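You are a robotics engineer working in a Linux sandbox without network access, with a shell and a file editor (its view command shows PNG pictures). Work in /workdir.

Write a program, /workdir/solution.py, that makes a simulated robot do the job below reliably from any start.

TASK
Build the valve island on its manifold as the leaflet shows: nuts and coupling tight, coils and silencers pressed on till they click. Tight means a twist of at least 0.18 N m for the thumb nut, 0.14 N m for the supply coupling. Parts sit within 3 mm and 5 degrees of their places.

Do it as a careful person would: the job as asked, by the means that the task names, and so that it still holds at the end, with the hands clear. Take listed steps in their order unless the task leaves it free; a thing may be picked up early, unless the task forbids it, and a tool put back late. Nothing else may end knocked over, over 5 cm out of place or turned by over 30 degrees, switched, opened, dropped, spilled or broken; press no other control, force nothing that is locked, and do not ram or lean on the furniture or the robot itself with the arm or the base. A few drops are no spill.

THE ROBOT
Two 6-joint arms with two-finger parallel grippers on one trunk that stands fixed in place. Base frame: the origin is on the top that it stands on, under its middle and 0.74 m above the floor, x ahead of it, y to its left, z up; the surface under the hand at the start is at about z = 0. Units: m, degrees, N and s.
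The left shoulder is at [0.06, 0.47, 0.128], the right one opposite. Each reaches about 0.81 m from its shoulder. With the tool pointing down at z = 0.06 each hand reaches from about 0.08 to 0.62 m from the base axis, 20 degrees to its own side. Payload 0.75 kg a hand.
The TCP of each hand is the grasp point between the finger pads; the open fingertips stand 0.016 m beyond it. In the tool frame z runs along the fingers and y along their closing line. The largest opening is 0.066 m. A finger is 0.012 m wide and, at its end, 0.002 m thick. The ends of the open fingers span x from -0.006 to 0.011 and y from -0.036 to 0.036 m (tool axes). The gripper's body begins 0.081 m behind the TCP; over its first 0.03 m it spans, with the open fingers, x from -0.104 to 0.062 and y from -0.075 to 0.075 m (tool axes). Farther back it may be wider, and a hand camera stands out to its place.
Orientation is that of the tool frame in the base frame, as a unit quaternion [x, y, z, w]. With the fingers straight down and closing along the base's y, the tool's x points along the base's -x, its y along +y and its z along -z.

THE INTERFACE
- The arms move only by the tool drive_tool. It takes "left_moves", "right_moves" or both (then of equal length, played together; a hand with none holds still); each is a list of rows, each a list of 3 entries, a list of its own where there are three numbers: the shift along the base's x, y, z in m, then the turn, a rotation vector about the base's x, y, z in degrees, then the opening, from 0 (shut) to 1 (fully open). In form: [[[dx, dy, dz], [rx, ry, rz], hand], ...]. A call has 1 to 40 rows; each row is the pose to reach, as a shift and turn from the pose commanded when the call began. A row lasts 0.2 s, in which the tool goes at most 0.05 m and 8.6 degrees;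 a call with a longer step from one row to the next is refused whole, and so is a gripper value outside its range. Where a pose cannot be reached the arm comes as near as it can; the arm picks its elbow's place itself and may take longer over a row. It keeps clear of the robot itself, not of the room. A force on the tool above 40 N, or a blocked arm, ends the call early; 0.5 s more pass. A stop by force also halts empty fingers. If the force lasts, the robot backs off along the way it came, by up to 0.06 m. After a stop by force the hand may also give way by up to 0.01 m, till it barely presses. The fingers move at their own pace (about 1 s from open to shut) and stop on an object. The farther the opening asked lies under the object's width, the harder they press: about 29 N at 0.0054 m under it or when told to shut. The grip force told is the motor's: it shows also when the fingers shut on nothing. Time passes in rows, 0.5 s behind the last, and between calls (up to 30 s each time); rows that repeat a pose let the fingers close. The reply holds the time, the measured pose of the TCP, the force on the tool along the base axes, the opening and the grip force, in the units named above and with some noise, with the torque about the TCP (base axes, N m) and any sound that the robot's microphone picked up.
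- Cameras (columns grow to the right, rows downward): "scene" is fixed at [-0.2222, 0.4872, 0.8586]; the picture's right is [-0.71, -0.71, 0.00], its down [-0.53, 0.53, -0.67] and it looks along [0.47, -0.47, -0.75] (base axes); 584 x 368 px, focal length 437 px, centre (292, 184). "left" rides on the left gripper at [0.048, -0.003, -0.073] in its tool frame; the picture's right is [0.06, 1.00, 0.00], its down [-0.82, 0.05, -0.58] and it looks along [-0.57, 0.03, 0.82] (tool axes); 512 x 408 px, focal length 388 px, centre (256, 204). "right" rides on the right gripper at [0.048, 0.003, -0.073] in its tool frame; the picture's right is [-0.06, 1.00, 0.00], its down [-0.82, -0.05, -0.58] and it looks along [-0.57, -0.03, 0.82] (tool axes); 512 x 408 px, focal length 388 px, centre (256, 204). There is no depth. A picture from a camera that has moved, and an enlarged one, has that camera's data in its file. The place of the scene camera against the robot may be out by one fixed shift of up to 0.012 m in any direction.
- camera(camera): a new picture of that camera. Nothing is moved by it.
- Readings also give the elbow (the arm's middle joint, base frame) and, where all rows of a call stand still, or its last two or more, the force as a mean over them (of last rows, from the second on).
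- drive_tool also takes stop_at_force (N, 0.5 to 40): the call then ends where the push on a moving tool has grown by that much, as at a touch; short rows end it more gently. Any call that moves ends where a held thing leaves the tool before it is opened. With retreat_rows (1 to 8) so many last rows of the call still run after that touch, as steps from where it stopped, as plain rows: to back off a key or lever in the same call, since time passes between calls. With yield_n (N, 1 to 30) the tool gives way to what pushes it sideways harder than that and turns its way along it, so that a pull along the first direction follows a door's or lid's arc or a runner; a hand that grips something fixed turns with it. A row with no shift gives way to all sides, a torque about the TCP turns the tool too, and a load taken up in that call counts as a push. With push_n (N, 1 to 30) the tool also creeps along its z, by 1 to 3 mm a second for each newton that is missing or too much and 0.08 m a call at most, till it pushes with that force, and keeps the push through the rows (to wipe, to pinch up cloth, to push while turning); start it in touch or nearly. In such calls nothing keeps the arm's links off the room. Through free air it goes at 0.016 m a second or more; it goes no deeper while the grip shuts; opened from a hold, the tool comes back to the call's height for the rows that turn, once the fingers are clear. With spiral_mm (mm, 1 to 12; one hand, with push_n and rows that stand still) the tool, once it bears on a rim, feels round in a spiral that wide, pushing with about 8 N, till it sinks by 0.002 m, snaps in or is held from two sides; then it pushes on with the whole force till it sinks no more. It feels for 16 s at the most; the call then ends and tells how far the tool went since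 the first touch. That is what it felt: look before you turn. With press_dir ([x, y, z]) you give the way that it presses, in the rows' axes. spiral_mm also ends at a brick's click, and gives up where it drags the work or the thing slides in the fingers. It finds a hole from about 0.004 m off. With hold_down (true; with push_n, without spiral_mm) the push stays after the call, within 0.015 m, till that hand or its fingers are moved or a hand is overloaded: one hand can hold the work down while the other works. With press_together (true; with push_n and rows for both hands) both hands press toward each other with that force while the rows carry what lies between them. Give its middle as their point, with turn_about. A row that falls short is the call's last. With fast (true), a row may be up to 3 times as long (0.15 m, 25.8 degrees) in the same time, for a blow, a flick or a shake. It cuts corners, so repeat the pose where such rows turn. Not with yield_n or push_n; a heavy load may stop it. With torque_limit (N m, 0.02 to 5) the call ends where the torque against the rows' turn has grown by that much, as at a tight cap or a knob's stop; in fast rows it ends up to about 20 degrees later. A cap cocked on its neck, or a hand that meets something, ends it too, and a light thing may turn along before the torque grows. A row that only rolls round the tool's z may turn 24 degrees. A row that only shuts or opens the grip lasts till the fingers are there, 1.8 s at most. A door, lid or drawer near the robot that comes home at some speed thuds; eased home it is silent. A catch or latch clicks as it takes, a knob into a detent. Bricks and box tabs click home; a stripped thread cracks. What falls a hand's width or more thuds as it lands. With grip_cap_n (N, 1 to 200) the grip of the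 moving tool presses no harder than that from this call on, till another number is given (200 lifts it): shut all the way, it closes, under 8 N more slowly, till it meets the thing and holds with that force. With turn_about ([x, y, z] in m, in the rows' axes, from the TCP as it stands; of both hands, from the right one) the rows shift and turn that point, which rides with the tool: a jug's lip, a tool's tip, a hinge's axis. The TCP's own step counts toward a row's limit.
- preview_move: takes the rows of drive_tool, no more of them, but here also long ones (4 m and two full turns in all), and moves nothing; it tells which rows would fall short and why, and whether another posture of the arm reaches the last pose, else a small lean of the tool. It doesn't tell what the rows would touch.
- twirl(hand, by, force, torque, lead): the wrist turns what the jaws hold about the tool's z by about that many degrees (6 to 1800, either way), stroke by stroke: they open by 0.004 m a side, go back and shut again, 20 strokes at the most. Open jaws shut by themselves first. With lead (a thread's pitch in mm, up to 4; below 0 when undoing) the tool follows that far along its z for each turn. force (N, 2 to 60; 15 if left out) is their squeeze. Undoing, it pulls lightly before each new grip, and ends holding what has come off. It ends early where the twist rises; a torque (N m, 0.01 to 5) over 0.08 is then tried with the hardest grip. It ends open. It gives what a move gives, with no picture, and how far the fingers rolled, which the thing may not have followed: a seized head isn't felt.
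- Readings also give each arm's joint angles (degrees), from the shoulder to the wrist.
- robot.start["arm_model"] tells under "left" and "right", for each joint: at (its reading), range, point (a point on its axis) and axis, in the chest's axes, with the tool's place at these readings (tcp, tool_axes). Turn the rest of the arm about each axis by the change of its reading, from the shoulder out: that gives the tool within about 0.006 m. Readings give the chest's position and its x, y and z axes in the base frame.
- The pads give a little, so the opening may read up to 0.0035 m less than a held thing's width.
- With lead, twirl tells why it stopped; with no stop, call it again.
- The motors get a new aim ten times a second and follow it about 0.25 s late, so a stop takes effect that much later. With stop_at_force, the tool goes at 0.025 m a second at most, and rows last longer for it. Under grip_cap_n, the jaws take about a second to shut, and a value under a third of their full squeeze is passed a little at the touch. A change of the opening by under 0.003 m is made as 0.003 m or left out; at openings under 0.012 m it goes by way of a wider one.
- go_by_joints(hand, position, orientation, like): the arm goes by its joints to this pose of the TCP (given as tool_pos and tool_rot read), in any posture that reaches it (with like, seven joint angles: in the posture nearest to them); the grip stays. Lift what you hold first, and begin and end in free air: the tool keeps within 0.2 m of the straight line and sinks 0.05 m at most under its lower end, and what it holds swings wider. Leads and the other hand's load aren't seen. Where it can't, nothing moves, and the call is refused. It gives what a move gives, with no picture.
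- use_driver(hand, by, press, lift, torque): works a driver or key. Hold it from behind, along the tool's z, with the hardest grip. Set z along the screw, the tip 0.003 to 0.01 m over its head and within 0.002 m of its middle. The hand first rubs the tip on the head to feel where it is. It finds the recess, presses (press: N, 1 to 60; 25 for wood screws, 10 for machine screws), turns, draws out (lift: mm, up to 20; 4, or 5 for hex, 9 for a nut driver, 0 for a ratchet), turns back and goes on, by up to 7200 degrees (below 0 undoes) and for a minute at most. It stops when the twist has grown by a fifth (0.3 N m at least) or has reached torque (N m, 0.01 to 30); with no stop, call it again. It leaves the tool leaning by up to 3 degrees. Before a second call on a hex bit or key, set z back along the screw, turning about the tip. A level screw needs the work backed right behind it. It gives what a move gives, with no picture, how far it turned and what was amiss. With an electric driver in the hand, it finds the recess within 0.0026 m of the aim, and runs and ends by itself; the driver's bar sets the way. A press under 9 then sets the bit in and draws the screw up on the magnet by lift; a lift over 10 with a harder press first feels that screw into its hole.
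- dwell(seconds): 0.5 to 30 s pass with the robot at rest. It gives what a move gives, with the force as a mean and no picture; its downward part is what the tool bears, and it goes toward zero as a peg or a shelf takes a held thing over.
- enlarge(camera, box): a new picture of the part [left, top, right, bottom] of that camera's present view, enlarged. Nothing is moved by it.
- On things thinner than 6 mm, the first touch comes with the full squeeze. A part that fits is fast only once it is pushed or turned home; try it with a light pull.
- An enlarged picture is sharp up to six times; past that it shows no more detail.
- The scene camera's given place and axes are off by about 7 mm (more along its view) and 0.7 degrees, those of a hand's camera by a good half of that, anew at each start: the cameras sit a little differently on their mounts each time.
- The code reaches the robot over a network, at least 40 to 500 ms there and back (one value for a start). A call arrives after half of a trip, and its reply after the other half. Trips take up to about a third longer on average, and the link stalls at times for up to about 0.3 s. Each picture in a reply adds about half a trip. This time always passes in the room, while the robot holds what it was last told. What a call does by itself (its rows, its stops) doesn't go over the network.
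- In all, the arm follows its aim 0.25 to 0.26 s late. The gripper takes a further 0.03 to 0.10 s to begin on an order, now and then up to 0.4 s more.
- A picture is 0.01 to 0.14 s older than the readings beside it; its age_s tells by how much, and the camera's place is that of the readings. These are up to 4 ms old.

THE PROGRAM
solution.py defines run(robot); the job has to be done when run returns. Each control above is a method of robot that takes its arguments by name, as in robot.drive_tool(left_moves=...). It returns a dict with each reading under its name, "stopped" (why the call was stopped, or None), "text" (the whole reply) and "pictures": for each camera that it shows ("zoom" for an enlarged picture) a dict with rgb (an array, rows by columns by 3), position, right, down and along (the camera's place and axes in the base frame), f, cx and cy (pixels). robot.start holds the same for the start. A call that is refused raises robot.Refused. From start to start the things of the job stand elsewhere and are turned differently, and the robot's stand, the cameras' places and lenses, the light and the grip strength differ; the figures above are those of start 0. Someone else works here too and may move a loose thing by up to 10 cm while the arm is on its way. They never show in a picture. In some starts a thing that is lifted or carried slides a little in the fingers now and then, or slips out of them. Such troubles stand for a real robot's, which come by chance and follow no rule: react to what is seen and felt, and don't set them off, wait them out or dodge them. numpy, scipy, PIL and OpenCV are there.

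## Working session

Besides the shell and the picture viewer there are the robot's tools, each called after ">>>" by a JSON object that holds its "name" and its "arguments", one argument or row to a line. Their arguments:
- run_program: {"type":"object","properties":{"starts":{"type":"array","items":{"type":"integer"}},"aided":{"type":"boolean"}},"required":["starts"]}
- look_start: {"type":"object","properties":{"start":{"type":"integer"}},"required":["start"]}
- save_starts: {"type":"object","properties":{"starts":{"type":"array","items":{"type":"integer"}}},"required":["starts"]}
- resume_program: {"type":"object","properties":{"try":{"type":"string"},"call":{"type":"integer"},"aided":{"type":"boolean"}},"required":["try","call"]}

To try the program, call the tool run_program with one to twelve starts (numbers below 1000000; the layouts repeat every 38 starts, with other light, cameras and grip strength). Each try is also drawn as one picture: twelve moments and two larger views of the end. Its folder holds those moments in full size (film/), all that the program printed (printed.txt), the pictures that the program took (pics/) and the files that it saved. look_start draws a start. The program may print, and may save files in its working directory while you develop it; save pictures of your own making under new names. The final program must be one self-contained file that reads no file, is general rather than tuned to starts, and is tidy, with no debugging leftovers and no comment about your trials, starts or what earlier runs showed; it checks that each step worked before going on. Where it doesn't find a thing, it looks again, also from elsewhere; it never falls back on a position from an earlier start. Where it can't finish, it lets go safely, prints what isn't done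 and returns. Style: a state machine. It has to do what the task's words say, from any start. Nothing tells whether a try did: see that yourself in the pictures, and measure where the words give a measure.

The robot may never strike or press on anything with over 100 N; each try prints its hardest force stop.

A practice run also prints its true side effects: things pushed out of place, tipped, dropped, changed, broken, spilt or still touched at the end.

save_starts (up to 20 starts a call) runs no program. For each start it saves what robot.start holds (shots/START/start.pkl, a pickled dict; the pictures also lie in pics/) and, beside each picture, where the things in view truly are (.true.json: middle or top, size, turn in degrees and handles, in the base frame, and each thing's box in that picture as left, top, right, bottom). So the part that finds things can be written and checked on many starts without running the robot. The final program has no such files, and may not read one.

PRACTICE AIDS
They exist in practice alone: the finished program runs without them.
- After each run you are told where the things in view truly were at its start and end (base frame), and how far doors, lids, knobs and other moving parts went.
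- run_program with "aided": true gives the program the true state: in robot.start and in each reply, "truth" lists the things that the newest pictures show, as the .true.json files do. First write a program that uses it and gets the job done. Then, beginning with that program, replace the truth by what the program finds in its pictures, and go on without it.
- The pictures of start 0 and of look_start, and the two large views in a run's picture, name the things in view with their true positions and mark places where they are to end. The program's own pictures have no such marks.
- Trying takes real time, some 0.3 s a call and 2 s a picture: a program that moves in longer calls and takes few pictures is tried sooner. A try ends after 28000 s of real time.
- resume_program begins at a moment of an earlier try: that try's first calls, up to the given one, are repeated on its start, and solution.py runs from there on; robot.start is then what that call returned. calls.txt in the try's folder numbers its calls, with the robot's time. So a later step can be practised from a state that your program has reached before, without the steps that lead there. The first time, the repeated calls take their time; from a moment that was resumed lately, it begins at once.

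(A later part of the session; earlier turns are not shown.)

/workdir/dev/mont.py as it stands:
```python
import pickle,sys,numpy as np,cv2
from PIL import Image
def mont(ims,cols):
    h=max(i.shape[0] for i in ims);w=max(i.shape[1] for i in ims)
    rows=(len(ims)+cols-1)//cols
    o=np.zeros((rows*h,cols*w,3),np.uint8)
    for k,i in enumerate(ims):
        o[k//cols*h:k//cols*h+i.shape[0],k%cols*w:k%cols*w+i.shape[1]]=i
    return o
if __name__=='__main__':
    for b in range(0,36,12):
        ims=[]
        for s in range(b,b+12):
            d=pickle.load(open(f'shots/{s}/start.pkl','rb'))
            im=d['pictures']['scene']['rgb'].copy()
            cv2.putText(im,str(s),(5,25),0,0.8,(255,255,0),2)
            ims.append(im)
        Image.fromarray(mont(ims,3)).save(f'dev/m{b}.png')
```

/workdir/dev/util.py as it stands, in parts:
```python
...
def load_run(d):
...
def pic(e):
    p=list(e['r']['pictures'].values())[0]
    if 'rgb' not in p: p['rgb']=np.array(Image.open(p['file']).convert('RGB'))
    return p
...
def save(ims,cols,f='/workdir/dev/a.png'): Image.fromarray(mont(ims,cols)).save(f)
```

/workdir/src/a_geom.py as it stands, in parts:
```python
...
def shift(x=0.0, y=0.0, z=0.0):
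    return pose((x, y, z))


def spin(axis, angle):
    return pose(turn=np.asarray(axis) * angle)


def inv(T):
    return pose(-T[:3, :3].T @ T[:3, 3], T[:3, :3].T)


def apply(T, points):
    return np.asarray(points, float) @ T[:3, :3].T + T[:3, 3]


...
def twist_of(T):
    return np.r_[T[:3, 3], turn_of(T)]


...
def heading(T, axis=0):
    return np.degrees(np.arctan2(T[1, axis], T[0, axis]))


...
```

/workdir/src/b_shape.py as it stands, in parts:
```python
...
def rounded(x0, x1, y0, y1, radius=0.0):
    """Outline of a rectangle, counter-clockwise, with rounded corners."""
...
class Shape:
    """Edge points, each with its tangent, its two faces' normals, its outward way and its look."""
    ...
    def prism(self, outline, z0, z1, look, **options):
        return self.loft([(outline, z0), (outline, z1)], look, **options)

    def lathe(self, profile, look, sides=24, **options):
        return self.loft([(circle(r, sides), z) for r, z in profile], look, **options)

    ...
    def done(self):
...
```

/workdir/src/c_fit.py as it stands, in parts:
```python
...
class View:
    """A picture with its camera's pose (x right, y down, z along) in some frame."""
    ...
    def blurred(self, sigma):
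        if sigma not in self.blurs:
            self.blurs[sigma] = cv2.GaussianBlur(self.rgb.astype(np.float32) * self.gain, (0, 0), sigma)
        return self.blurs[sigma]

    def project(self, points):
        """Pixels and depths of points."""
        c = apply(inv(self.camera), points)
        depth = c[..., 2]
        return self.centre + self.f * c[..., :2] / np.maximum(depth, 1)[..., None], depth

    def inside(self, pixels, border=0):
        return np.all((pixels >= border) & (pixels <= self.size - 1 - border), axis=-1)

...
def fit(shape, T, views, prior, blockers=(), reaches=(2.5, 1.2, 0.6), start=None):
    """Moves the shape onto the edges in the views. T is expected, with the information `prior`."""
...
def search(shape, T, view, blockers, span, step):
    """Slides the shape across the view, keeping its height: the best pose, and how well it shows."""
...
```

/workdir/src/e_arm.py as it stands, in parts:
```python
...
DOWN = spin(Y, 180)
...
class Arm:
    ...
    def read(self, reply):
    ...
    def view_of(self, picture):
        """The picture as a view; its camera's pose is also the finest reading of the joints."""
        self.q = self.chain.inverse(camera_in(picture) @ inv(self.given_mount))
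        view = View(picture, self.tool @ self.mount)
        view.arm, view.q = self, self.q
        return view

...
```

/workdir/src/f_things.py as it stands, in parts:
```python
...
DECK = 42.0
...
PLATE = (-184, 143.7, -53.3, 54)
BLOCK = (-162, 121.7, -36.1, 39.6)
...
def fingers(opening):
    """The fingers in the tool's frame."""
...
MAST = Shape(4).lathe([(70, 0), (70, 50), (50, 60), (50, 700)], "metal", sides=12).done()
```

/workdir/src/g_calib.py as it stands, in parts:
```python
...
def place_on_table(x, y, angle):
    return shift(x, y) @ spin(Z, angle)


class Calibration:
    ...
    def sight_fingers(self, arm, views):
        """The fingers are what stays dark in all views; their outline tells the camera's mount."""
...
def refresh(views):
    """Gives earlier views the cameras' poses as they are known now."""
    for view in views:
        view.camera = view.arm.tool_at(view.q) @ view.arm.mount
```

```bash
cd /workdir && cat src/f_things.py src/g_calib.py dev/shim.py dev/util.py dev/e9.py
```

```text
# ---------------------------------------------------------------------------------------------
# The things. The manifold's x runs from its supply end along the stations, its y to the rear.
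# A part's frame lies in its underside and is parallel to the manifold's when it is fitted.
# ---------------------------------------------------------------------------------------------

DECK = 42.0
STATIONS = [(-57, 0), (-19, 0), (19, 0), (57, 0)]
STUDS = [(-98, -17), (98, -17)]
EXHAUSTS = [(-98, 25.2), (98, 25.2)]
SUPPLY = (-140, 4)
PLATE = (-184, 143.7, -53.3, 54)
BLOCK = (-162, 121.7, -36.1, 39.6)
STEP, HEAD, STEM_Y, STEM_TOP, STUD_TOP, BAR_HEIGHT = 22.0, 34.0, 11.0, 60.0, 45.0, 10.0


def manifold_shape():
    s = Shape()
    s.prism(rounded(*PLATE, 6), 0, 10.5, "black", crease=0.1, rim=0.6, foot=0.3)
    s.loft([(rounded(*BLOCK), 10.5), (rounded(*BLOCK), DECK - 0.9), (rounded(*np.add(BLOCK, [0.9, -0.9] * 2)), DECK)],
           "metal", rim=0.5, crease=0.15, foot=0.3)

    def pin(x, y, radius, tip, height, chamfer, bore):
        at = shift(x, y, DECK)
        s.lathe([(radius, 0), (radius, height - chamfer), (tip, height)], "brass", at=at, crease=0, foot=0)
        s.patch(circle(bore, 16), height, "bore", at=at)

    for x, _ in STATIONS:
        pin(x, -14, 4.35, 2.64, 8.2, 2.4, 2.14)
        pin(x, 14, 2.83, 1.09, 7.9, 2.4, 0.7)
        s.lathe([(6.2, 0), (6.2, 3.3)], "blue", at=shift(x + 6, BLOCK[2], DECK - 17) @ spin(X, 90), crease=0, foot=0)
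    for x, y in EXHAUSTS:
        pin(x, y, 4.88, 3.12, 9.65, 2.5, 2.4)
    pin(*SUPPLY, 5.86, 4.64, 8.85, 1.5, 3.26)
    for x, y in STUDS:
        at = shift(x, y, DECK)
        s.prism(circle(6.3, 6), 0, 20, "metal", at=at, rim=0.5, foot=0.5, crease=0.2)
        s.lathe([(3.9, 20), (3.9, STUD_TOP - 2), (2.6, STUD_TOP)], "metal", at=at, rim=0.4, crease=0, foot=0)
    for x in (-174.9, 135.3):
        for y in (-41.4, 46.3):
            s.lathe([(4.3, 0), (4.3, 1.2), (3, 3)], "white", at=shift(x, y, 10.5), crease=0, rim=0.5)
    return s.done()


def valve_shape(look):
    s = Shape()
    s.prism(rounded(-12, 12, -27, 27, 1.5), 0, STEP, look, foot=0.5)
    s.prism(rounded(-12, 12, -7, 27, 1.5), STEP, HEAD, "black", foot=0)
    s.band(rounded(-12.05, 12.05, -7.05, 27.05, 1.5), STEP, "white", weight=0.7)
    s.lathe([(4.5, HEAD), (4.5, STEM_TOP - 3.2), (2.7, STEM_TOP)], "metal", at=shift(y=STEM_Y), foot=0, crease=0.5, rim=0.6)
    return s.done()


def blank_shape():
    s = Shape()
    s.prism(rounded(-12, 12, -27, 27, 1.5), 0, STEP, "black", foot=0.5, crease=0.15)
    s.prism(rounded(-12, 12, 4, 27, 1.5), STEP, 30, "black", foot=0, crease=0.15)
    return s.done()


def bar_shape():
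    s = Shape(2)
    s.prism(rounded(-110, 110, -8, 8, 4.5), 0, BAR_HEIGHT, "blue", foot=0.4, crease=0.15)
    for x, _ in STUDS:
        s.patch(circle(4.65, 16), BAR_HEIGHT, "black", at=shift(x), weight=2)
    return s.done()


def nut_shape():
    s = Shape()
    s.lathe([(12.8, 0), (12.8, 15)], "brass", sides=32, foot=0.6)
    for height, at in ((15, np.eye(4)), (0, spin(X, 180))):
        s.patch(circle(4.45, 24), height, "bore", at=at)
    return s.done()


def coil_shape():
    s = Shape()
    s.prism(rounded(-12, 12, -14, 14.5, 3.3), 0, 28, "black", foot=0.5)
    s.prism(rounded(-10, 10, 15, 27, 1.5), 1.2, 19.2, "amber", foot=0.7, crease=0.1)
    s.patch(circle(2.4, 16), 19.4, "red", at=shift(y=21))
    for height, at in ((28, np.eye(4)), (0, spin(X, 180))):
        s.patch(circle(5.2, 24), height, "black", at=at)
    return s.done()


def silencer_shape():
    s = Shape()
    s.lathe([(9.45, 0), (9.45, 10.8)], "black", crease=0.1)
    s.lathe([(9.55, 10.8), (8, 37), (6, 39)], "amber", crease=0.1, foot=0)
    s.band(circle(9.6, 24), 10.8, "bore")
    return s.done()


def coupling_shape():
    s = Shape()
    s.loft([(circle(r, 6), z) for r, z in ((12.6, 0), (13.55, 1), (13.55, 14.8), (12.6, 15.8))], "metal", crease=0.5)
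    s.lathe([(7.8, 15.8), (7.8, 19.1)], "metal", foot=0, crease=0.2)
    s.lathe([(5.8, 19.1), (5.8, 26), (4.5, 27), (4.5, 29), (5.8, 30), (5.8, 31), (4.3, 37)], "metal", foot=0, crease=0.2)
    s.patch(circle(3.26, 16), 37, "black")
    s.patch(circle(5.9, 6), 0, "black", at=spin(X, 180))
    return s.done()


@lru_cache(maxsize=None)
def fingers(opening):
    """The fingers in the tool's frame."""
    s = Shape()
    for side in (1, -1):
        def ring(x0, x1, inner, outer):
            return rounded(x0, x1, *sorted((side * (opening / 2 + inner), side * (opening / 2 + outer))))
        s.loft([(ring(-20.2, 18.2, 4.94, 23.17), -34.8), (ring(-1.8, 8.2, -0.27, 1.03), 15.2)], "black", crease=0, foot=0)
        s.loft([(ring(-26, 31, 5, 29), -62), (ring(-20.2, 18.2, 4.94, 23.17), -34.8)], "black", rim=0, crease=0)
    return s.done()


def wrist_shape():
    """The gripper's rail, its two cameras and the wrist, in the tool's frame."""
    s = Shape(4)
    s.prism(rounded(-26, 26, -62, 62), -81, -62, "black")
    s.prism(rounded(-26, 26, -77, 77), -112, -81, "black")
    s.prism(rounded(26, 64, -14, 14), -100, -74, "black")
    s.prism(rounded(-110, -26, -30, 30), -150, -98, "black")
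    return s.lathe([(42, -240), (42, -112)], "black", sides=8).done()


def leaflet_shape():
    """The leaflet on its stand; the frame lies in the middle of its front foot."""
    return Shape(4).loft([(rounded(-210, 210, 0, 193), 0), (rounded(-210, 210, 96, 116), 265)], "white").done()


MANIFOLD = manifold_shape()
WRIST = wrist_shape()
LEAFLET = leaflet_shape()
MAST = Shape(4).lathe([(70, 0), (70, 50), (50, 60), (50, 700)], "metal", sides=12).done()


# ---------------------------------------------------------------------------------------------
# Calibration: the joints' offsets, the cameras' mounts and the manifold's place, from sightings
# of the fingers and of the manifold, which stands level on the table.
# ---------------------------------------------------------------------------------------------

OFFSET_SPREAD = np.array([1.5, 1.0, 1.0, 2.0, 1.5, 1.5])
MOUNT_SPREAD = np.array([4, 4, 4, 0.4, 0.4, 0.4])


def whitener(information, floor):
    """Scales a twist's error to unit spread, given that no fit is better than `floor`."""
    covariance = np.linalg.inv(information + 1e-6 * np.eye(6)) + np.diag(np.square(floor))
    return np.linalg.cholesky(np.linalg.inv(covariance)).T


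def place_on_table(x, y, angle):
    return shift(x, y) @ spin(Z, angle)


class Calibration:
    def __init__(self, arms):
        self.arms = arms
        self.manifold = None
        self.finger_sightings = {}
        self.sightings = []

    def sight_fingers(self, arm, views):
        """The fingers are what stays dark in all views; their outline tells the camera's mount."""
        lightest = np.max([cv2.GaussianBlur(view.rgb * view.gain, (0, 0), 0.8) for view in views], axis=0)
        picture = dict(rgb=np.minimum(lightest, 130), f=views[0].f, cx=views[0].centre[0] + 0.5, cy=views[0].centre[1] + 0.5)
        view = View(picture, arm.given_mount)
        shape, prior = fingers(round(arm.width)), belief([5, 5, 5, 0.4, 0.4, 0.4])
        starts = [search(shape, shift(z=z), view, [], 12, 0.6)[0] for z in (-8, -4, 0, 4, 8)]
        best = max((fit(shape, np.eye(4), [view], prior, (), (3, 2, 1, 0.5), T) for T in starts), key=lambda f: f.amount)
        arm.mount = inv(best.T) @ arm.given_mount
        self.finger_sightings[arm] = (inv(arm.mount), whitener(best.information + prior, [0.5, 0.2, 0.5, 0.3, 0.3, 0.3]))
        return best.quality

    def sight_manifold(self, view, found):
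        self.sightings.append((view.arm, view.q, inv(view.camera) @ found.T,
                               whitener(found.information, [0.6, 0.6, 0.6, 0.3, 0.2, 0.15])))

    def errors(self, values):
        manifold = inv(place_on_table(*values[:3]))
        errors = []
        for arm, own in zip(self.arms, values[3:].reshape(-1, 12)):
            mount = arm.given_mount @ from_twist(own[6:])
            seen, scale = self.finger_sightings[arm]
            errors += [(own[:6] - USUAL_OFFSET[arm.name]) / OFFSET_SPREAD, own[6:] / MOUNT_SPREAD, scale @ twist_of(mount @ seen)]
            errors += [scale @ twist_of(manifold @ arm.chain.forward(q + own[:6]) @ mount @ seen)
                       for by, q, seen, scale in self.sightings if by is arm]
        return np.concatenate(errors)

    def solve(self):
        values = np.concatenate([[*self.manifold[:2, 3], heading(self.manifold)]] +
                                [np.r_[arm.offset, twist_of(inv(arm.given_mount) @ arm.mount)] for arm in self.arms])
        values = least_squares(self.errors, values, loss="soft_l1", f_scale=2.0, x_scale="jac", max_nfev=25).x
        self.manifold = place_on_table(*values[:3])
        for arm, own in zip(self.arms, values[3:].reshape(-1, 12)):
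            arm.offset, arm.mount = own[:6], arm.given_mount @ from_twist(own[6:])


def refresh(views):
    """Gives earlier views the cameras' poses as they are known now."""
    for view in views:
        view.camera = view.arm.tool_at(view.q) @ view.arm.mount


import pickle, time, traceback
class LogRobot:
    def __init__(s,robot):
        s._r=robot; s.Refused=robot.Refused; s.start=robot.start; s._log=[]; s._rec('start',{},robot.start,0); s._notes=open('notes.txt','w')
    def _rec(s,name,kw,r,dt):
        e={k:v for k,v in r.items() if k!='pictures'}
        e['pictures']={c:{k:v for k,v in p.items() if k!='rgb'} for c,p in r.get('pictures',{}).items()}
        s._log.append(dict(name=name,kw=kw,r=e,dt=dt,extra=[]))
    def __getattr__(s,name):
        f=getattr(s._r,name)
        def call(**kw):
            t=time.time(); r=f(**kw); s._rec(name,kw,r,time.time()-t); return r
        return call
    def _save(s):
        pickle.dump(s._log,open('log.pkl','wb')); s._notes.flush()
LOG=[None]
def note(*a):
    np.set_printoptions(precision=2,suppress=True,linewidth=220)
    print(len(LOG[0]._log)-1,*[('%.2f'%x if isinstance(x,float) else x) for x in a],file=LOG[0]._notes)
def keep(tag,**d): LOG[0]._log[-1]['extra'].append((tag,d))
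_run=run
def run(robot):
    LOG[0]=r=LogRobot(robot)
    try: _run(r)
    except Exception:
        print(traceback.format_exc()[-1200:])
    finally: r._save()
import sys,os,glob,json,pickle,numpy as np,cv2
from PIL import Image
sys.path.insert(0,'/workdir/dev')
from mont import mont
np.set_printoptions(precision=2,suppress=True,linewidth=200)
def load_src(names,g):
    for n in names: exec(compile(open(f'/workdir/src/{n}.py').read(),n,'exec'),g)
def load_run(d):
    L=pickle.load(open(d+'/log.pkl','rb'))
    fs=sorted(f for f in glob.glob(d+'/pics/*.png') if not os.path.basename(f).startswith('000_'))
    k=0
    for e in L:
        if e['name']=='start': continue
        for c,p in e['r']['pictures'].items():
            assert fs[k].endswith(c+'.png'),(fs[k],c)
            p['file']=fs[k];k+=1
    return L
def pic(e):
    p=list(e['r']['pictures'].values())[0]
    if 'rgb' not in p: p['rgb']=np.array(Image.open(p['file']).convert('RGB'))
    return p
def campose(p):
    from scipy.spatial.transform import Rotation
    T=np.eye(4);T[:3,:3]=Rotation.from_matrix(np.c_[p['right'],p['down'],p['along']]).as_matrix();T[:3,3]=np.array(p['position'])*1000
    return T
def draw(view,contours,k=1,label=None,base=None):
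    im=cv2.resize(view.rgb,None,fx=k,fy=k,interpolation=cv2.INTER_CUBIC) if base is None else base
    cols=[(0,255,0),(255,0,255),(0,255,255),(255,255,0),(255,80,80)]
    for j,c in enumerate(contours):
        for u in c.pixels:
            x,y=np.round((u+0.5)*k-0.5).astype(int)
            if 0<=x<im.shape[1] and 0<=y<im.shape[0]: im[y,x]=cols[j%5]
            if k<=1 and 0<=x<im.shape[1]-1 and 0<=y<im.shape[0]: im[y,x+1]=cols[j%5]
    if label is not None: cv2.putText(im,str(label),(3,14),0,0.5,(255,0,255),1)
    return im
def save(ims,cols,f='/workdir/dev/a.png'): Image.fromarray(mont(ims,cols)).save(f)

def survey_pose(arm,r,bearing,z=420,tilt=147):
    cam=arm.chain.shoulder*[1,1,0]+[r*np.cos(bearing*RAD),arm.chain.hand*r*np.sin(bearing*RAD),z]
    T=spin(Z,arm.chain.hand*bearing)@spin(Y,tilt)@spin(Z,arm.chain.hand*168)
    T[:3,3]=cam-T[:3,:3]@arm.mount[:3,3]
    return T
def run(robot):
    A={h:Arm(robot,h) for h in('left','right')}
    for a in A.values():
        T=a.tool;d=T[:2,3]-a.chain.shoulder[:2]
        a.go(pose([*(a.chain.shoulder[:2]+d*min(1,380/norm(d))),290],T[:3,:3]))
    A['right'].go(survey_pose(A['right'],260,-10))
    for a in A.values():
        for r,b,tilt in((260,-10,147),(400,0,140),(250,25,147),(400,25,135),(400,48,128),(420,65,140),(400,80,147),(250,70,147)):
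            T=survey_pose(a,r,b,tilt=tilt); s=a.go(T)
            if s: print(s)
            v=a.look(); keep('view',h=a.name,q=a.q.copy())
        a.go(survey_pose(a,260,-10))
```

```bash
cd /workdir && cat dev/mm.py dev/mont.py && ls runs/017_start6 runs/017_start6/pics | head -60 && cat runs/017_start6/calls.txt | head -8
```

```text
import sys,numpy as np,cv2,os
sys.path.insert(0,'/workdir/dev')
from mont import mont
from PIL import Image
out=sys.argv[1];cols=int(sys.argv[2]);sc=float(sys.argv[3])
ims=[]
for f in sys.argv[4:]:
    im=np.array(Image.open(f).convert('RGB'))
    if sc!=1: im=cv2.resize(im,None,fx=sc,fy=sc,interpolation=cv2.INTER_AREA if sc<1 else cv2.INTER_CUBIC)
    cv2.putText(im,os.path.basename(f)[:-4],(3,14),0,0.5,(255,0,255),1)
    ims.append(im)
Image.fromarray(mont(ims,cols)).save(out)
import pickle,sys,numpy as np,cv2
from PIL import Image
def mont(ims,cols):
    h=max(i.shape[0] for i in ims);w=max(i.shape[1] for i in ims)
    rows=(len(ims)+cols-1)//cols
    o=np.zeros((rows*h,cols*w,3),np.uint8)
    for k,i in enumerate(ims):
        o[k//cols*h:k//cols*h+i.shape[0],k%cols*w:k%cols*w+i.shape[1]]=i
    return o
if __name__=='__main__':
    for b in range(0,36,12):
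        ims=[]
        for s in range(b,b+12):
            d=pickle.load(open(f'shots/{s}/start.pkl','rb'))
            im=d['pictures']['scene']['rgb'].copy()
            cv2.putText(im,str(s),(5,25),0,0.8,(255,255,0),2)
            ims.append(im)
        Image.fromarray(mont(ims,3)).save(f'dev/m{b}.png')
runs/017_start6:
calls.txt
film
film.png
log.pkl
notes.txt
pics
printed.txt
solution.py

runs/017_start6/pics:
000_left.json
000_left.png
000_right.json
000_right.png
000_scene.json
000_scene.png
007_left.json
007_left.png
009_left.json
009_left.png
012_left.json
012_left.png
014_left.json
014_left.png
017_left.json
017_left.png
019_left.json
019_left.png
022_left.json
022_left.png
024_left.json
024_left.png
028_right.json
028_right.png
030_right.json
030_right.png
033_right.json
033_right.png
035_right.json
035_right.png
038_right.json
038_right.png
040_right.json
040_right.png
043_right.json
043_right.png
045_right.json
045_right.png
1 1.5 s drive_tool
2 4.0 s drive_tool
3 10.4 s drive_tool
4 16.8 s drive_tool
5 17.1 s camera
6 20.0 s drive_tool
7 20.2 s camera
8 23.3 s drive_tool
```

View /workdir/start0/pics/000_scene.png

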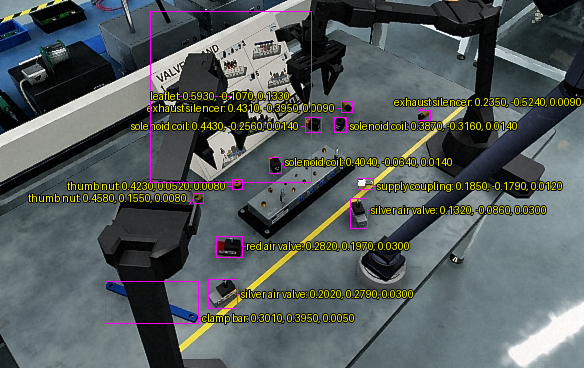

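```bash
cd /workdir && python3 dev/mm.py dev/a.png 4 0.75 $(ls runs/017_start6/pics/*.png | grep -v 000_) && cat shots/6/pics/*scene.true.json | python3 -c "
import json,sys
d=json.load(sys.stdin)
print(type(d))
for t in (d if isinstance(d,list) else d.get('things',d)): print(t)
" | cut -c1-220
```

```text
<class 'dict'>
{'name': 'silver air valve', 'centre': [0.163, 0.124, 0.03], 'size': [0.024, 0.054, 0.06], 'yaw': -180.0, 'tilt': 0, 'foot_top_z': [0.0, 0.06], 'box': [241, 187, 254, 208]}
{'name': 'red air valve', 'centre': [0.134, 0.224, 0.03], 'size': [0.024, 0.054, 0.06], 'yaw': -25.0, 'tilt': 0, 'foot_top_z': [0.0, 0.06], 'box': [224, 161, 237, 186]}
{'name': 'silver air valve', 'centre': [0.11, 0.047, 0.03], 'size': [0.024, 0.054, 0.06], 'yaw': -17.0, 'tilt': 0, 'foot_top_z': [0.0, 0.06], 'box': [228, 204, 240, 231]}
{'name': 'blanking block', 'centre': [0.303, 0.269, 0.015], 'size': [0.024, 0.054, 0.03], 'yaw': 30.0, 'tilt': 0, 'foot_top_z': [0.0, 0.03], 'box': [273, 147, 291, 165]}
{'name': 'clamp bar', 'centre': [0.335, 0.466, 0.005], 'size': [0.22, 0.016, 0.01], 'yaw': 108.0, 'tilt': 0, 'foot_top_z': [0.0, 0.01], 'box': [258, 104, 296, 139]}
{'name': 'thumb nut', 'centre': [0.389, 0.305, 0.008], 'size': [0.026, 0.026, 0.015], 'yaw': -7.0, 'tilt': 0, 'foot_top_z': [0.0, 0.015]}
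{'name': 'thumb nut', 'centre': [0.398, 0.136, 0.008], 'size': [0.026, 0.026, 0.015], 'yaw': 0.0, 'tilt': 0, 'foot_top_z': [0.0, 0.015], 'box': [322, 175, 331, 184]}
{'name': 'solenoid coil', 'centre': [0.325, -0.2, 0.014], 'size': [0.024, 0.041, 0.028], 'yaw': -112.0, 'tilt': 0, 'foot_top_z': [0.0, 0.028], 'box': [334, 266, 352, 282]}
{'name': 'solenoid coil', 'centre': [0.359, -0.255, 0.014], 'size': [0.024, 0.041, 0.028], 'yaw': -67.0, 'tilt': 0, 'foot_top_z': [0.0, 0.028], 'box': [355, 281, 374, 300]}
{'name': 'solenoid coil', 'centre': [0.38, -0.022, 0.014], 'size': [0.024, 0.041, 0.028], 'yaw': -148.0, 'tilt': 0, 'foot_top_z': [0.0, 0.028], 'box': [331, 208, 347, 226]}
{'name': 'exhaust silencer', 'centre': [0.078, -0.327, 0.009], 'size': [0.019, 0.019, 0.039], 'yaw': -16.0, 'tilt': 94, 'foot_top_z': [-0.002, 0.02], 'box': [244, 343, 252, 353]}
{'name': 'exhaust silencer', 'centre': [0.385, -0.16, 0.009], 'size': [0.019, 0.019, 0.039], 'yaw': -2.0, 'tilt': 94, 'foot_top_z': [-0.002, 0.02], 'box': [351, 253, 368, 262]}
{'name': 'supply coupling', 'centre': [0.159, -0.142, 0.012], 'size': [0.026, 0.024, 0.037], 'yaw': 55.0, 'tilt': 90, 'foot_top_z': [0.0, 0.024], 'box': [260, 264, 266, 276]}
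{'name': 'leaflet', 'centre': [0.57, -0.01, 0.133], 'size': [0.42, 0.193, 0.265], 'yaw': -81.0, 'tilt': 0, 'foot_top_z': [0.0, 0.265], 'box': [339, 80, 495, 270]}
```

View /workdir/dev/a.png

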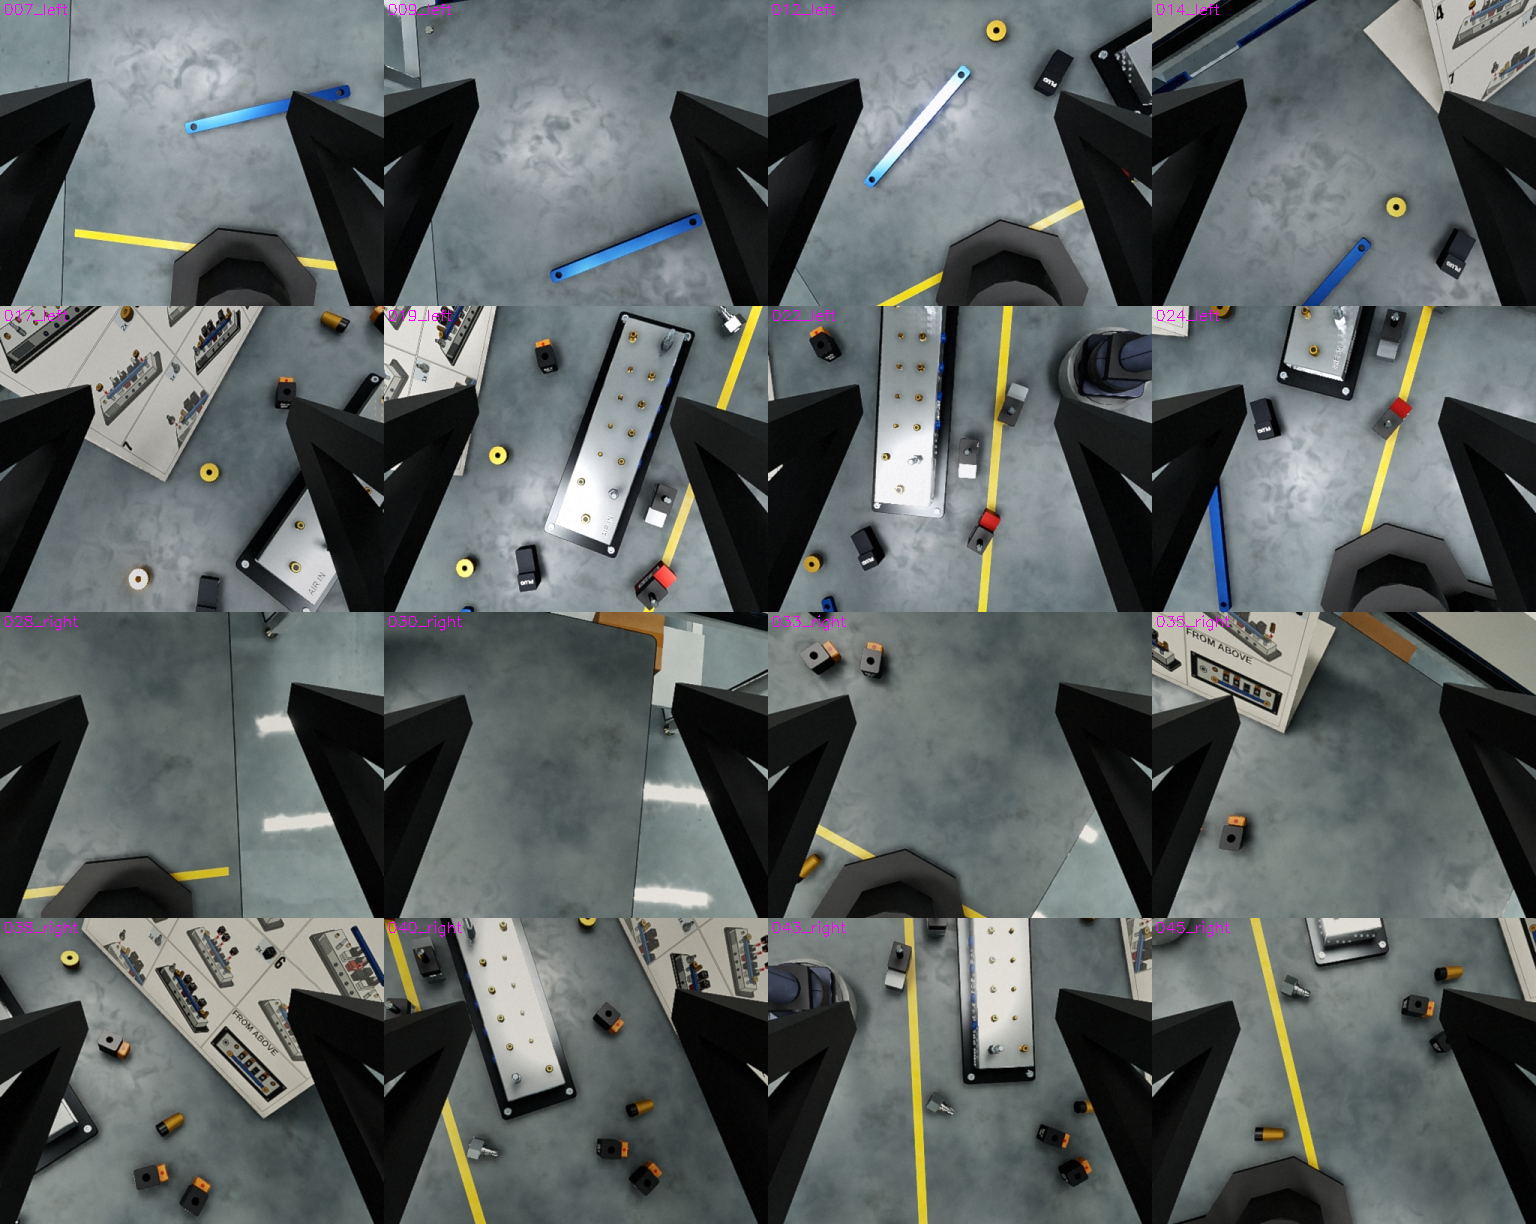

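```bash
cd /workdir && cat > src/h_map.py <<'EOF'


# ---------------------------------------------------------------------------------------------
# The table from above: where the manifold and the leaflet stand, and where else something lies.
# ---------------------------------------------------------------------------------------------

TABLE = (-40, 700, -690, 690)


def cover(view, shape, T, grow=0):
    """The pixels of a view that a shape covers."""
    mask = np.zeros(view.rgb.shape[:2], np.uint8)
    for hull in shape.hulls:
        c = apply(inv(view.camera) @ T, hull[4])
        front, back = c[c[:, 2] > 10], c[c[:, 2] <= 10]
        if len(front):
            cuts = [a + (back - a) * ((a[2] - 10) / (a[2] - back[:, 2:])) for a in front]
            c = np.vstack([front] + cuts)
            outline = cv2.convexHull((view.centre + view.f * c[:, :2] / c[:, 2:]).astype(np.float32))
            cv2.fillConvexPoly(mask, np.round(outline).astype(np.int32), 1)
    return cv2.dilate(mask, cv2.getStructuringElement(cv2.MORPH_ELLIPSE, (2 * grow + 1,) * 2)) > 0


def own_fingers(view, margin=1.5):
    return fingers(round(view.width)), view.camera @ inv(view.arm.mount), margin


def robot_stands(arms):
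    return [(MAST, np.eye(4))] + [(ARM_STAND, shift(*arm.chain.shoulder[:2])) for arm in arms]


def grid(cell):
    xs, ys = np.arange(TABLE[0], TABLE[1], cell), np.arange(TABLE[2], TABLE[3], cell)
    return np.stack(np.meshgrid(xs, ys, indexing="ij"), -1).astype(float)


def from_above(view, z, cell, hidden):
    """The view's colours on the level z, NaN where it shows none."""
    cells = grid(cell)
    pixels, depth = view.project(np.dstack([cells, np.full(cells.shape[:2], z)]))
    seen = view.inside(pixels) & (depth > 30)
    column, row = np.moveaxis(np.clip(np.round(pixels), 0, view.size - 1).astype(int), -1, 0)
    return np.where((seen & ~hidden[row, column])[..., None], view.blurred(cell / 3)[row, column], np.nan)


def best_places(layers, angles, cell):
    """Poses on the table, best first, at which the kernels fit their maps: (map, kernel) pairs,
    each kernel a function of x and y in the thing's frame."""
    cells, found = grid(cell), []
    span = np.arange(-260, 260 + cell, cell)
    around = np.stack(np.meshgrid(span, span, 0, indexing="ij"), -1)[:, :, 0]
    for angle in angles:
        x, y, _ = np.moveaxis(apply(spin(Z, -angle), around), -1, 0)
        score = sum(cv2.filter2D(np.nan_to_num(image).astype(np.float32), -1, kernel(x, y).astype(np.float32),
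                                 borderType=cv2.BORDER_CONSTANT) for image, kernel in layers)
        at = np.unravel_index(np.argmax(score), score.shape)
        found.append((score[at], place_on_table(*cells[at], angle)))
    return [T for _, T in sorted(found, key=lambda item: -item[0])]


def within(x, y, box, grow=0):
    return (x > box[0] - grow) & (x < box[1] + grow) & (y > box[2] - grow) & (y < box[3] + grow)


def evenly(mask):
    return mask / mask.sum()


def guess_manifold(views, stands):
    """A light block within a black rim, within the grey table."""
    hidden = [np.any([cover(view, *thing[:2], 4) for thing in stands + [own_fingers(view)]], axis=0) for view in views]
    low, high = (np.array([from_above(view, z, 4, mask).mean(2) for view, mask in zip(views, hidden)]) for z in (10, DECK))
    dark = np.clip((70 - np.fmin.reduce(low)) / 25, -1, 1)
    light = np.clip((np.fmax.reduce(high) - 120) / 40, -1, 1)
    layers = [(dark, lambda x, y: evenly(within(x, y, PLATE) & ~within(x, y, BLOCK))
               - 0.7 * evenly(within(x, y, PLATE, 24) & ~within(x, y, PLATE, 8))),
              (light, lambda x, y: 0.5 * evenly(within(x, y, BLOCK)))]
    return best_places(layers, np.arange(0, 180, 2.5), 4)[0]
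EOF
cat >> src/f_things.py <<'EOF'
ARM_STAND = Shape(4).prism(rounded(-150, 75, -105, 105), 0, 25, "black").lathe([(80, 25), (80, 170)], "black", sides=12).done()
EOF
python3 - <<'EOF'
import re
s=open('/workdir/src/e_arm.py').read()
s=s.replace("view.arm, view.q = self, self.q","view.arm, view.q, view.width = self, self.q, self.width")
open('/workdir/src/e_arm.py','w').write(s)
EOF
cat > dev/off.py <<'EOF'
# offline helpers: rebuild arms and views from a run folder
from util import *
import time
G={}
def load_all(g):
    for f in sorted(glob.glob('/workdir/src/*.py')): exec(compile(open(f).read(),f,'exec'),g)
class FakeRobot: pass
def open_run(d,g):
    L=load_run(d)
    r=FakeRobot(); r.start=L[0]['r']
    for c,p in r.start['pictures'].items(): p['rgb']=np.array(Image.open(f'{d}/pics/000_{c}.png').convert('RGB'))
    A={h:g['Arm'](r,h) for h in ('left','right')}
    return L,r,A
def view_at(L,i,A):
    e=L[i]; a=A[e['kw']['camera']]
    for j in range(i,-1,-1):
        if a.name+'_gripper_width' in L[j]['r']: a.width=1000*L[j]['r'][a.name+'_gripper_width']; break
    v=a.view_of(pic(e)); v.i=i; return v
def truth0(n):
    d=json.load(open(glob.glob(f'/workdir/shots/{n%38}/pics/*scene.true.json')[0]))
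    out={}
    for f in glob.glob(f'/workdir/shots/{n%38}/pics/*.true.json'):
        d=json.load(open(f))
        for t in (d if isinstance(d,list) else d['things']): out[(t['name'],tuple(t['centre']))]=t
    return list(out.values())
EOF
cat > dev/t14.py <<'EOF'
from off import *
load_all(globals())
ims=[]
for n in (6,8,12,13,14,15):
    L,r,A=open_run(f'runs/017_start{n}',globals())
    V=[view_at(L,i,A) for i,e in enumerate(L) if e['name']=='camera']
    cal=Calibration(list(A.values()))
    t=time.time()
    for a in A.values():
        q=cal.sight_fingers(a,[v for v in V if v.arm is a]); print(n,a.name,round(q,2),twist_of(inv(a.given_mount)@a.mount))
    refresh(V); t1=time.time()
    st=robot_stands(A.values())
    T=guess_manifold(V,st); print(T[:2,3],heading(T),t1-t,time.time()-t1)
    hid=[np.any([cover(view, *thing[:2], 4) for thing in st + [own_fingers(view)]], axis=0) for view in V]
    M=np.array([from_above(v,0,3,m) for v,m in zip(V,hid)])
    im=np.nan_to_num(np.nanmedian(M,0)).clip(0,255).astype(np.uint8).copy()
    P=apply(T,np.c_[rounded(*PLATE),np.zeros(4)])
    cv2.polylines(im,[np.round(((P[:,:2]-[TABLE[0],TABLE[2]])/3)[:,::-1]).astype(np.int32)],True,(255,0,255))
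    ims.append(im[::-1,::-1])
save(ims,3)
EOF
python3 -W ignore dev/t14.py
```

```text
6 left 0.0 [ -830.21   722.65 64410.78     0.       0.       0.  ]
6 right 0.0 [ -947.78 -3903.88 64296.22     0.       0.       0.  ]
[ -40. -690.] 0.0 0.4030179977416992 0.9910068511962891
8 left 0.0 [  287.78  6174.67 64211.77     0.       0.       0.  ]
8 right 0.0 [ -848.9   5630.13 64528.59     0.       0.       0.  ]
[ -40. -690.] 0.0 0.319002628326416 1.0994749069213867
12 left 0.0 [ 1461.81  2685.68 64491.01     0.       0.       0.  ]
12 right 0.0 [-1602.08 -1335.88 64528.25     0.       0.       0.  ]
[ -40. -690.] 0.0 0.2676839828491211 1.1737334728240967
13 left 0.0 [  659.09  5314.82 63989.63     0.       0.       0.  ]
13 right 0.0 [  713.28  4779.75 64074.7      0.       0.       0.  ]
[ -40. -690.] 0.0 0.3269186019897461 1.1045701503753662
14 left 0.0 [-1058.32  5684.22 64107.39     0.       0.       0.  ]
14 right 0.0 [ 3200.53   148.35 64169.89     0.       0.       0.  ]
[ -40. -690.] 0.0 0.30941152572631836 1.0243937969207764
15 left 0.0 [ -473.28  8684.   64601.6      0.       0.       0.  ]
15 right 0.0 [-4384.34    68.45 64867.37     0.       0.       0.  ]
[ -40. -690.] 0.0 0.27382826805114746 1.0043210983276367
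```

View /workdir/dev/a.png

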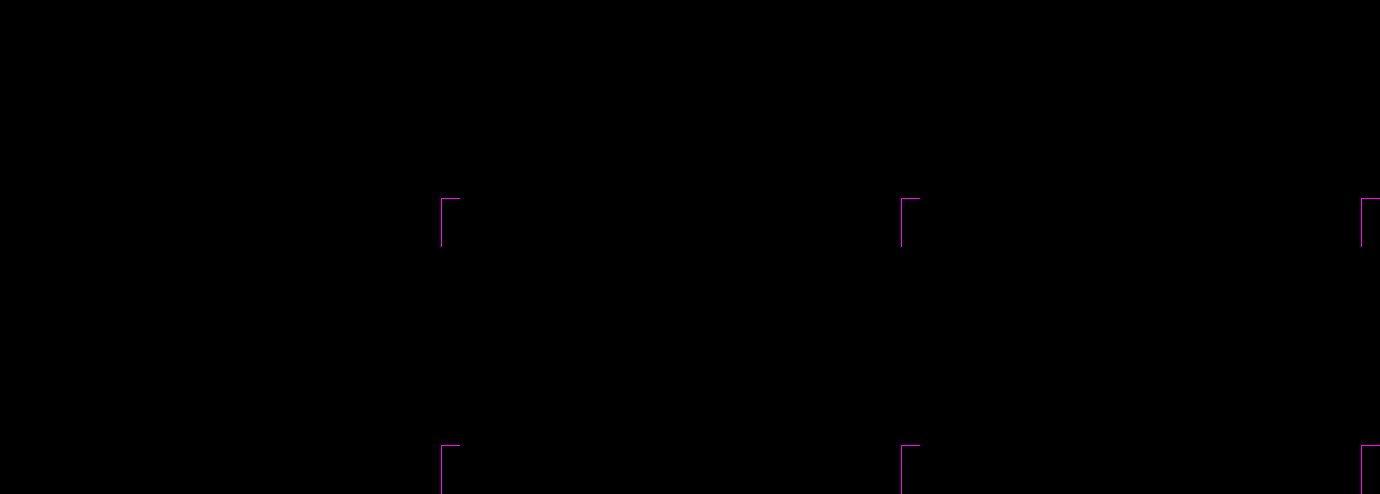

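```bash
cd /workdir && python3 - <<'EOF'
s=open('/workdir/src/g_calib.py').read()
s=s.replace("view = View(picture, arm.given_mount)","view = View(picture, DOWN @ arm.given_mount)")
s=s.replace("search(shape, shift(z=z), view, [], 12, 0.6)[0]","search(shape, shift(z=z) @ DOWN, view, [], 12, 0.6)[0]")
s=s.replace("fit(shape, np.eye(4), [view], prior, (), (3, 2, 1, 0.5), T)","fit(shape, DOWN, [view], prior, (), (3, 2, 1, 0.5), T)")
s=s.replace("arm.mount = inv(best.T) @ arm.given_mount","arm.mount = inv(best.T) @ view.camera")
open('/workdir/src/g_calib.py','w').write(s)
EOF
python3 -W ignore dev/t14.py
```

```text
6 left 0.91 [ 0.17  2.87  1.61 -0.06  0.15 -0.03]
6 right 0.91 [ 1.82  4.63  5.77  0.05 -0.12 -0.2 ]
[236.  58.] 90.0 0.6506245136260986 1.1001265048980713
8 left 0.91 [-0.68 -1.72 -0.6  -0.18 -0.13  0.02]
8 right 0.91 [ 1.74 -1.69 -0.04 -0.04 -0.36 -0.33]
[256.  34.] 85.0 0.3507096767425537 0.8629257678985596
12 left 0.9 [-2.43  0.28  2.56  0.48  0.11  0.35]
12 right 0.9 [ 2.29  3.24  4.49 -0.32 -0.1  -0.12]
[264. -34.] 97.5 0.43427228927612305 1.0800189971923828
13 left 0.91 [-1.29  1.25 -1.9  -0.2  -0.17 -0.19]
13 right 0.91 [ 0.58  0.56 -0.75  0.   -0.15  0.24]
[288.  38.] 90.0 0.4864790439605713 1.2683920860290527
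14 left 0.9 [ 1.12 -1.85  0.96  0.31  0.1   0.18]
14 right 0.91 [-3.29  0.3   3.87  0.25 -0.15 -0.29]
[240. -50.] 90.0 0.5653195381164551 1.4284672737121582
15 left 0.91 [-0.03 -1.02 -5.04 -0.39 -0.02 -0.21]
15 right 0.91 [5.65 0.58 5.08 0.13 0.13 0.19]
[300. -30.] 85.0 0.36395883560180664 1.0763726234436035
```

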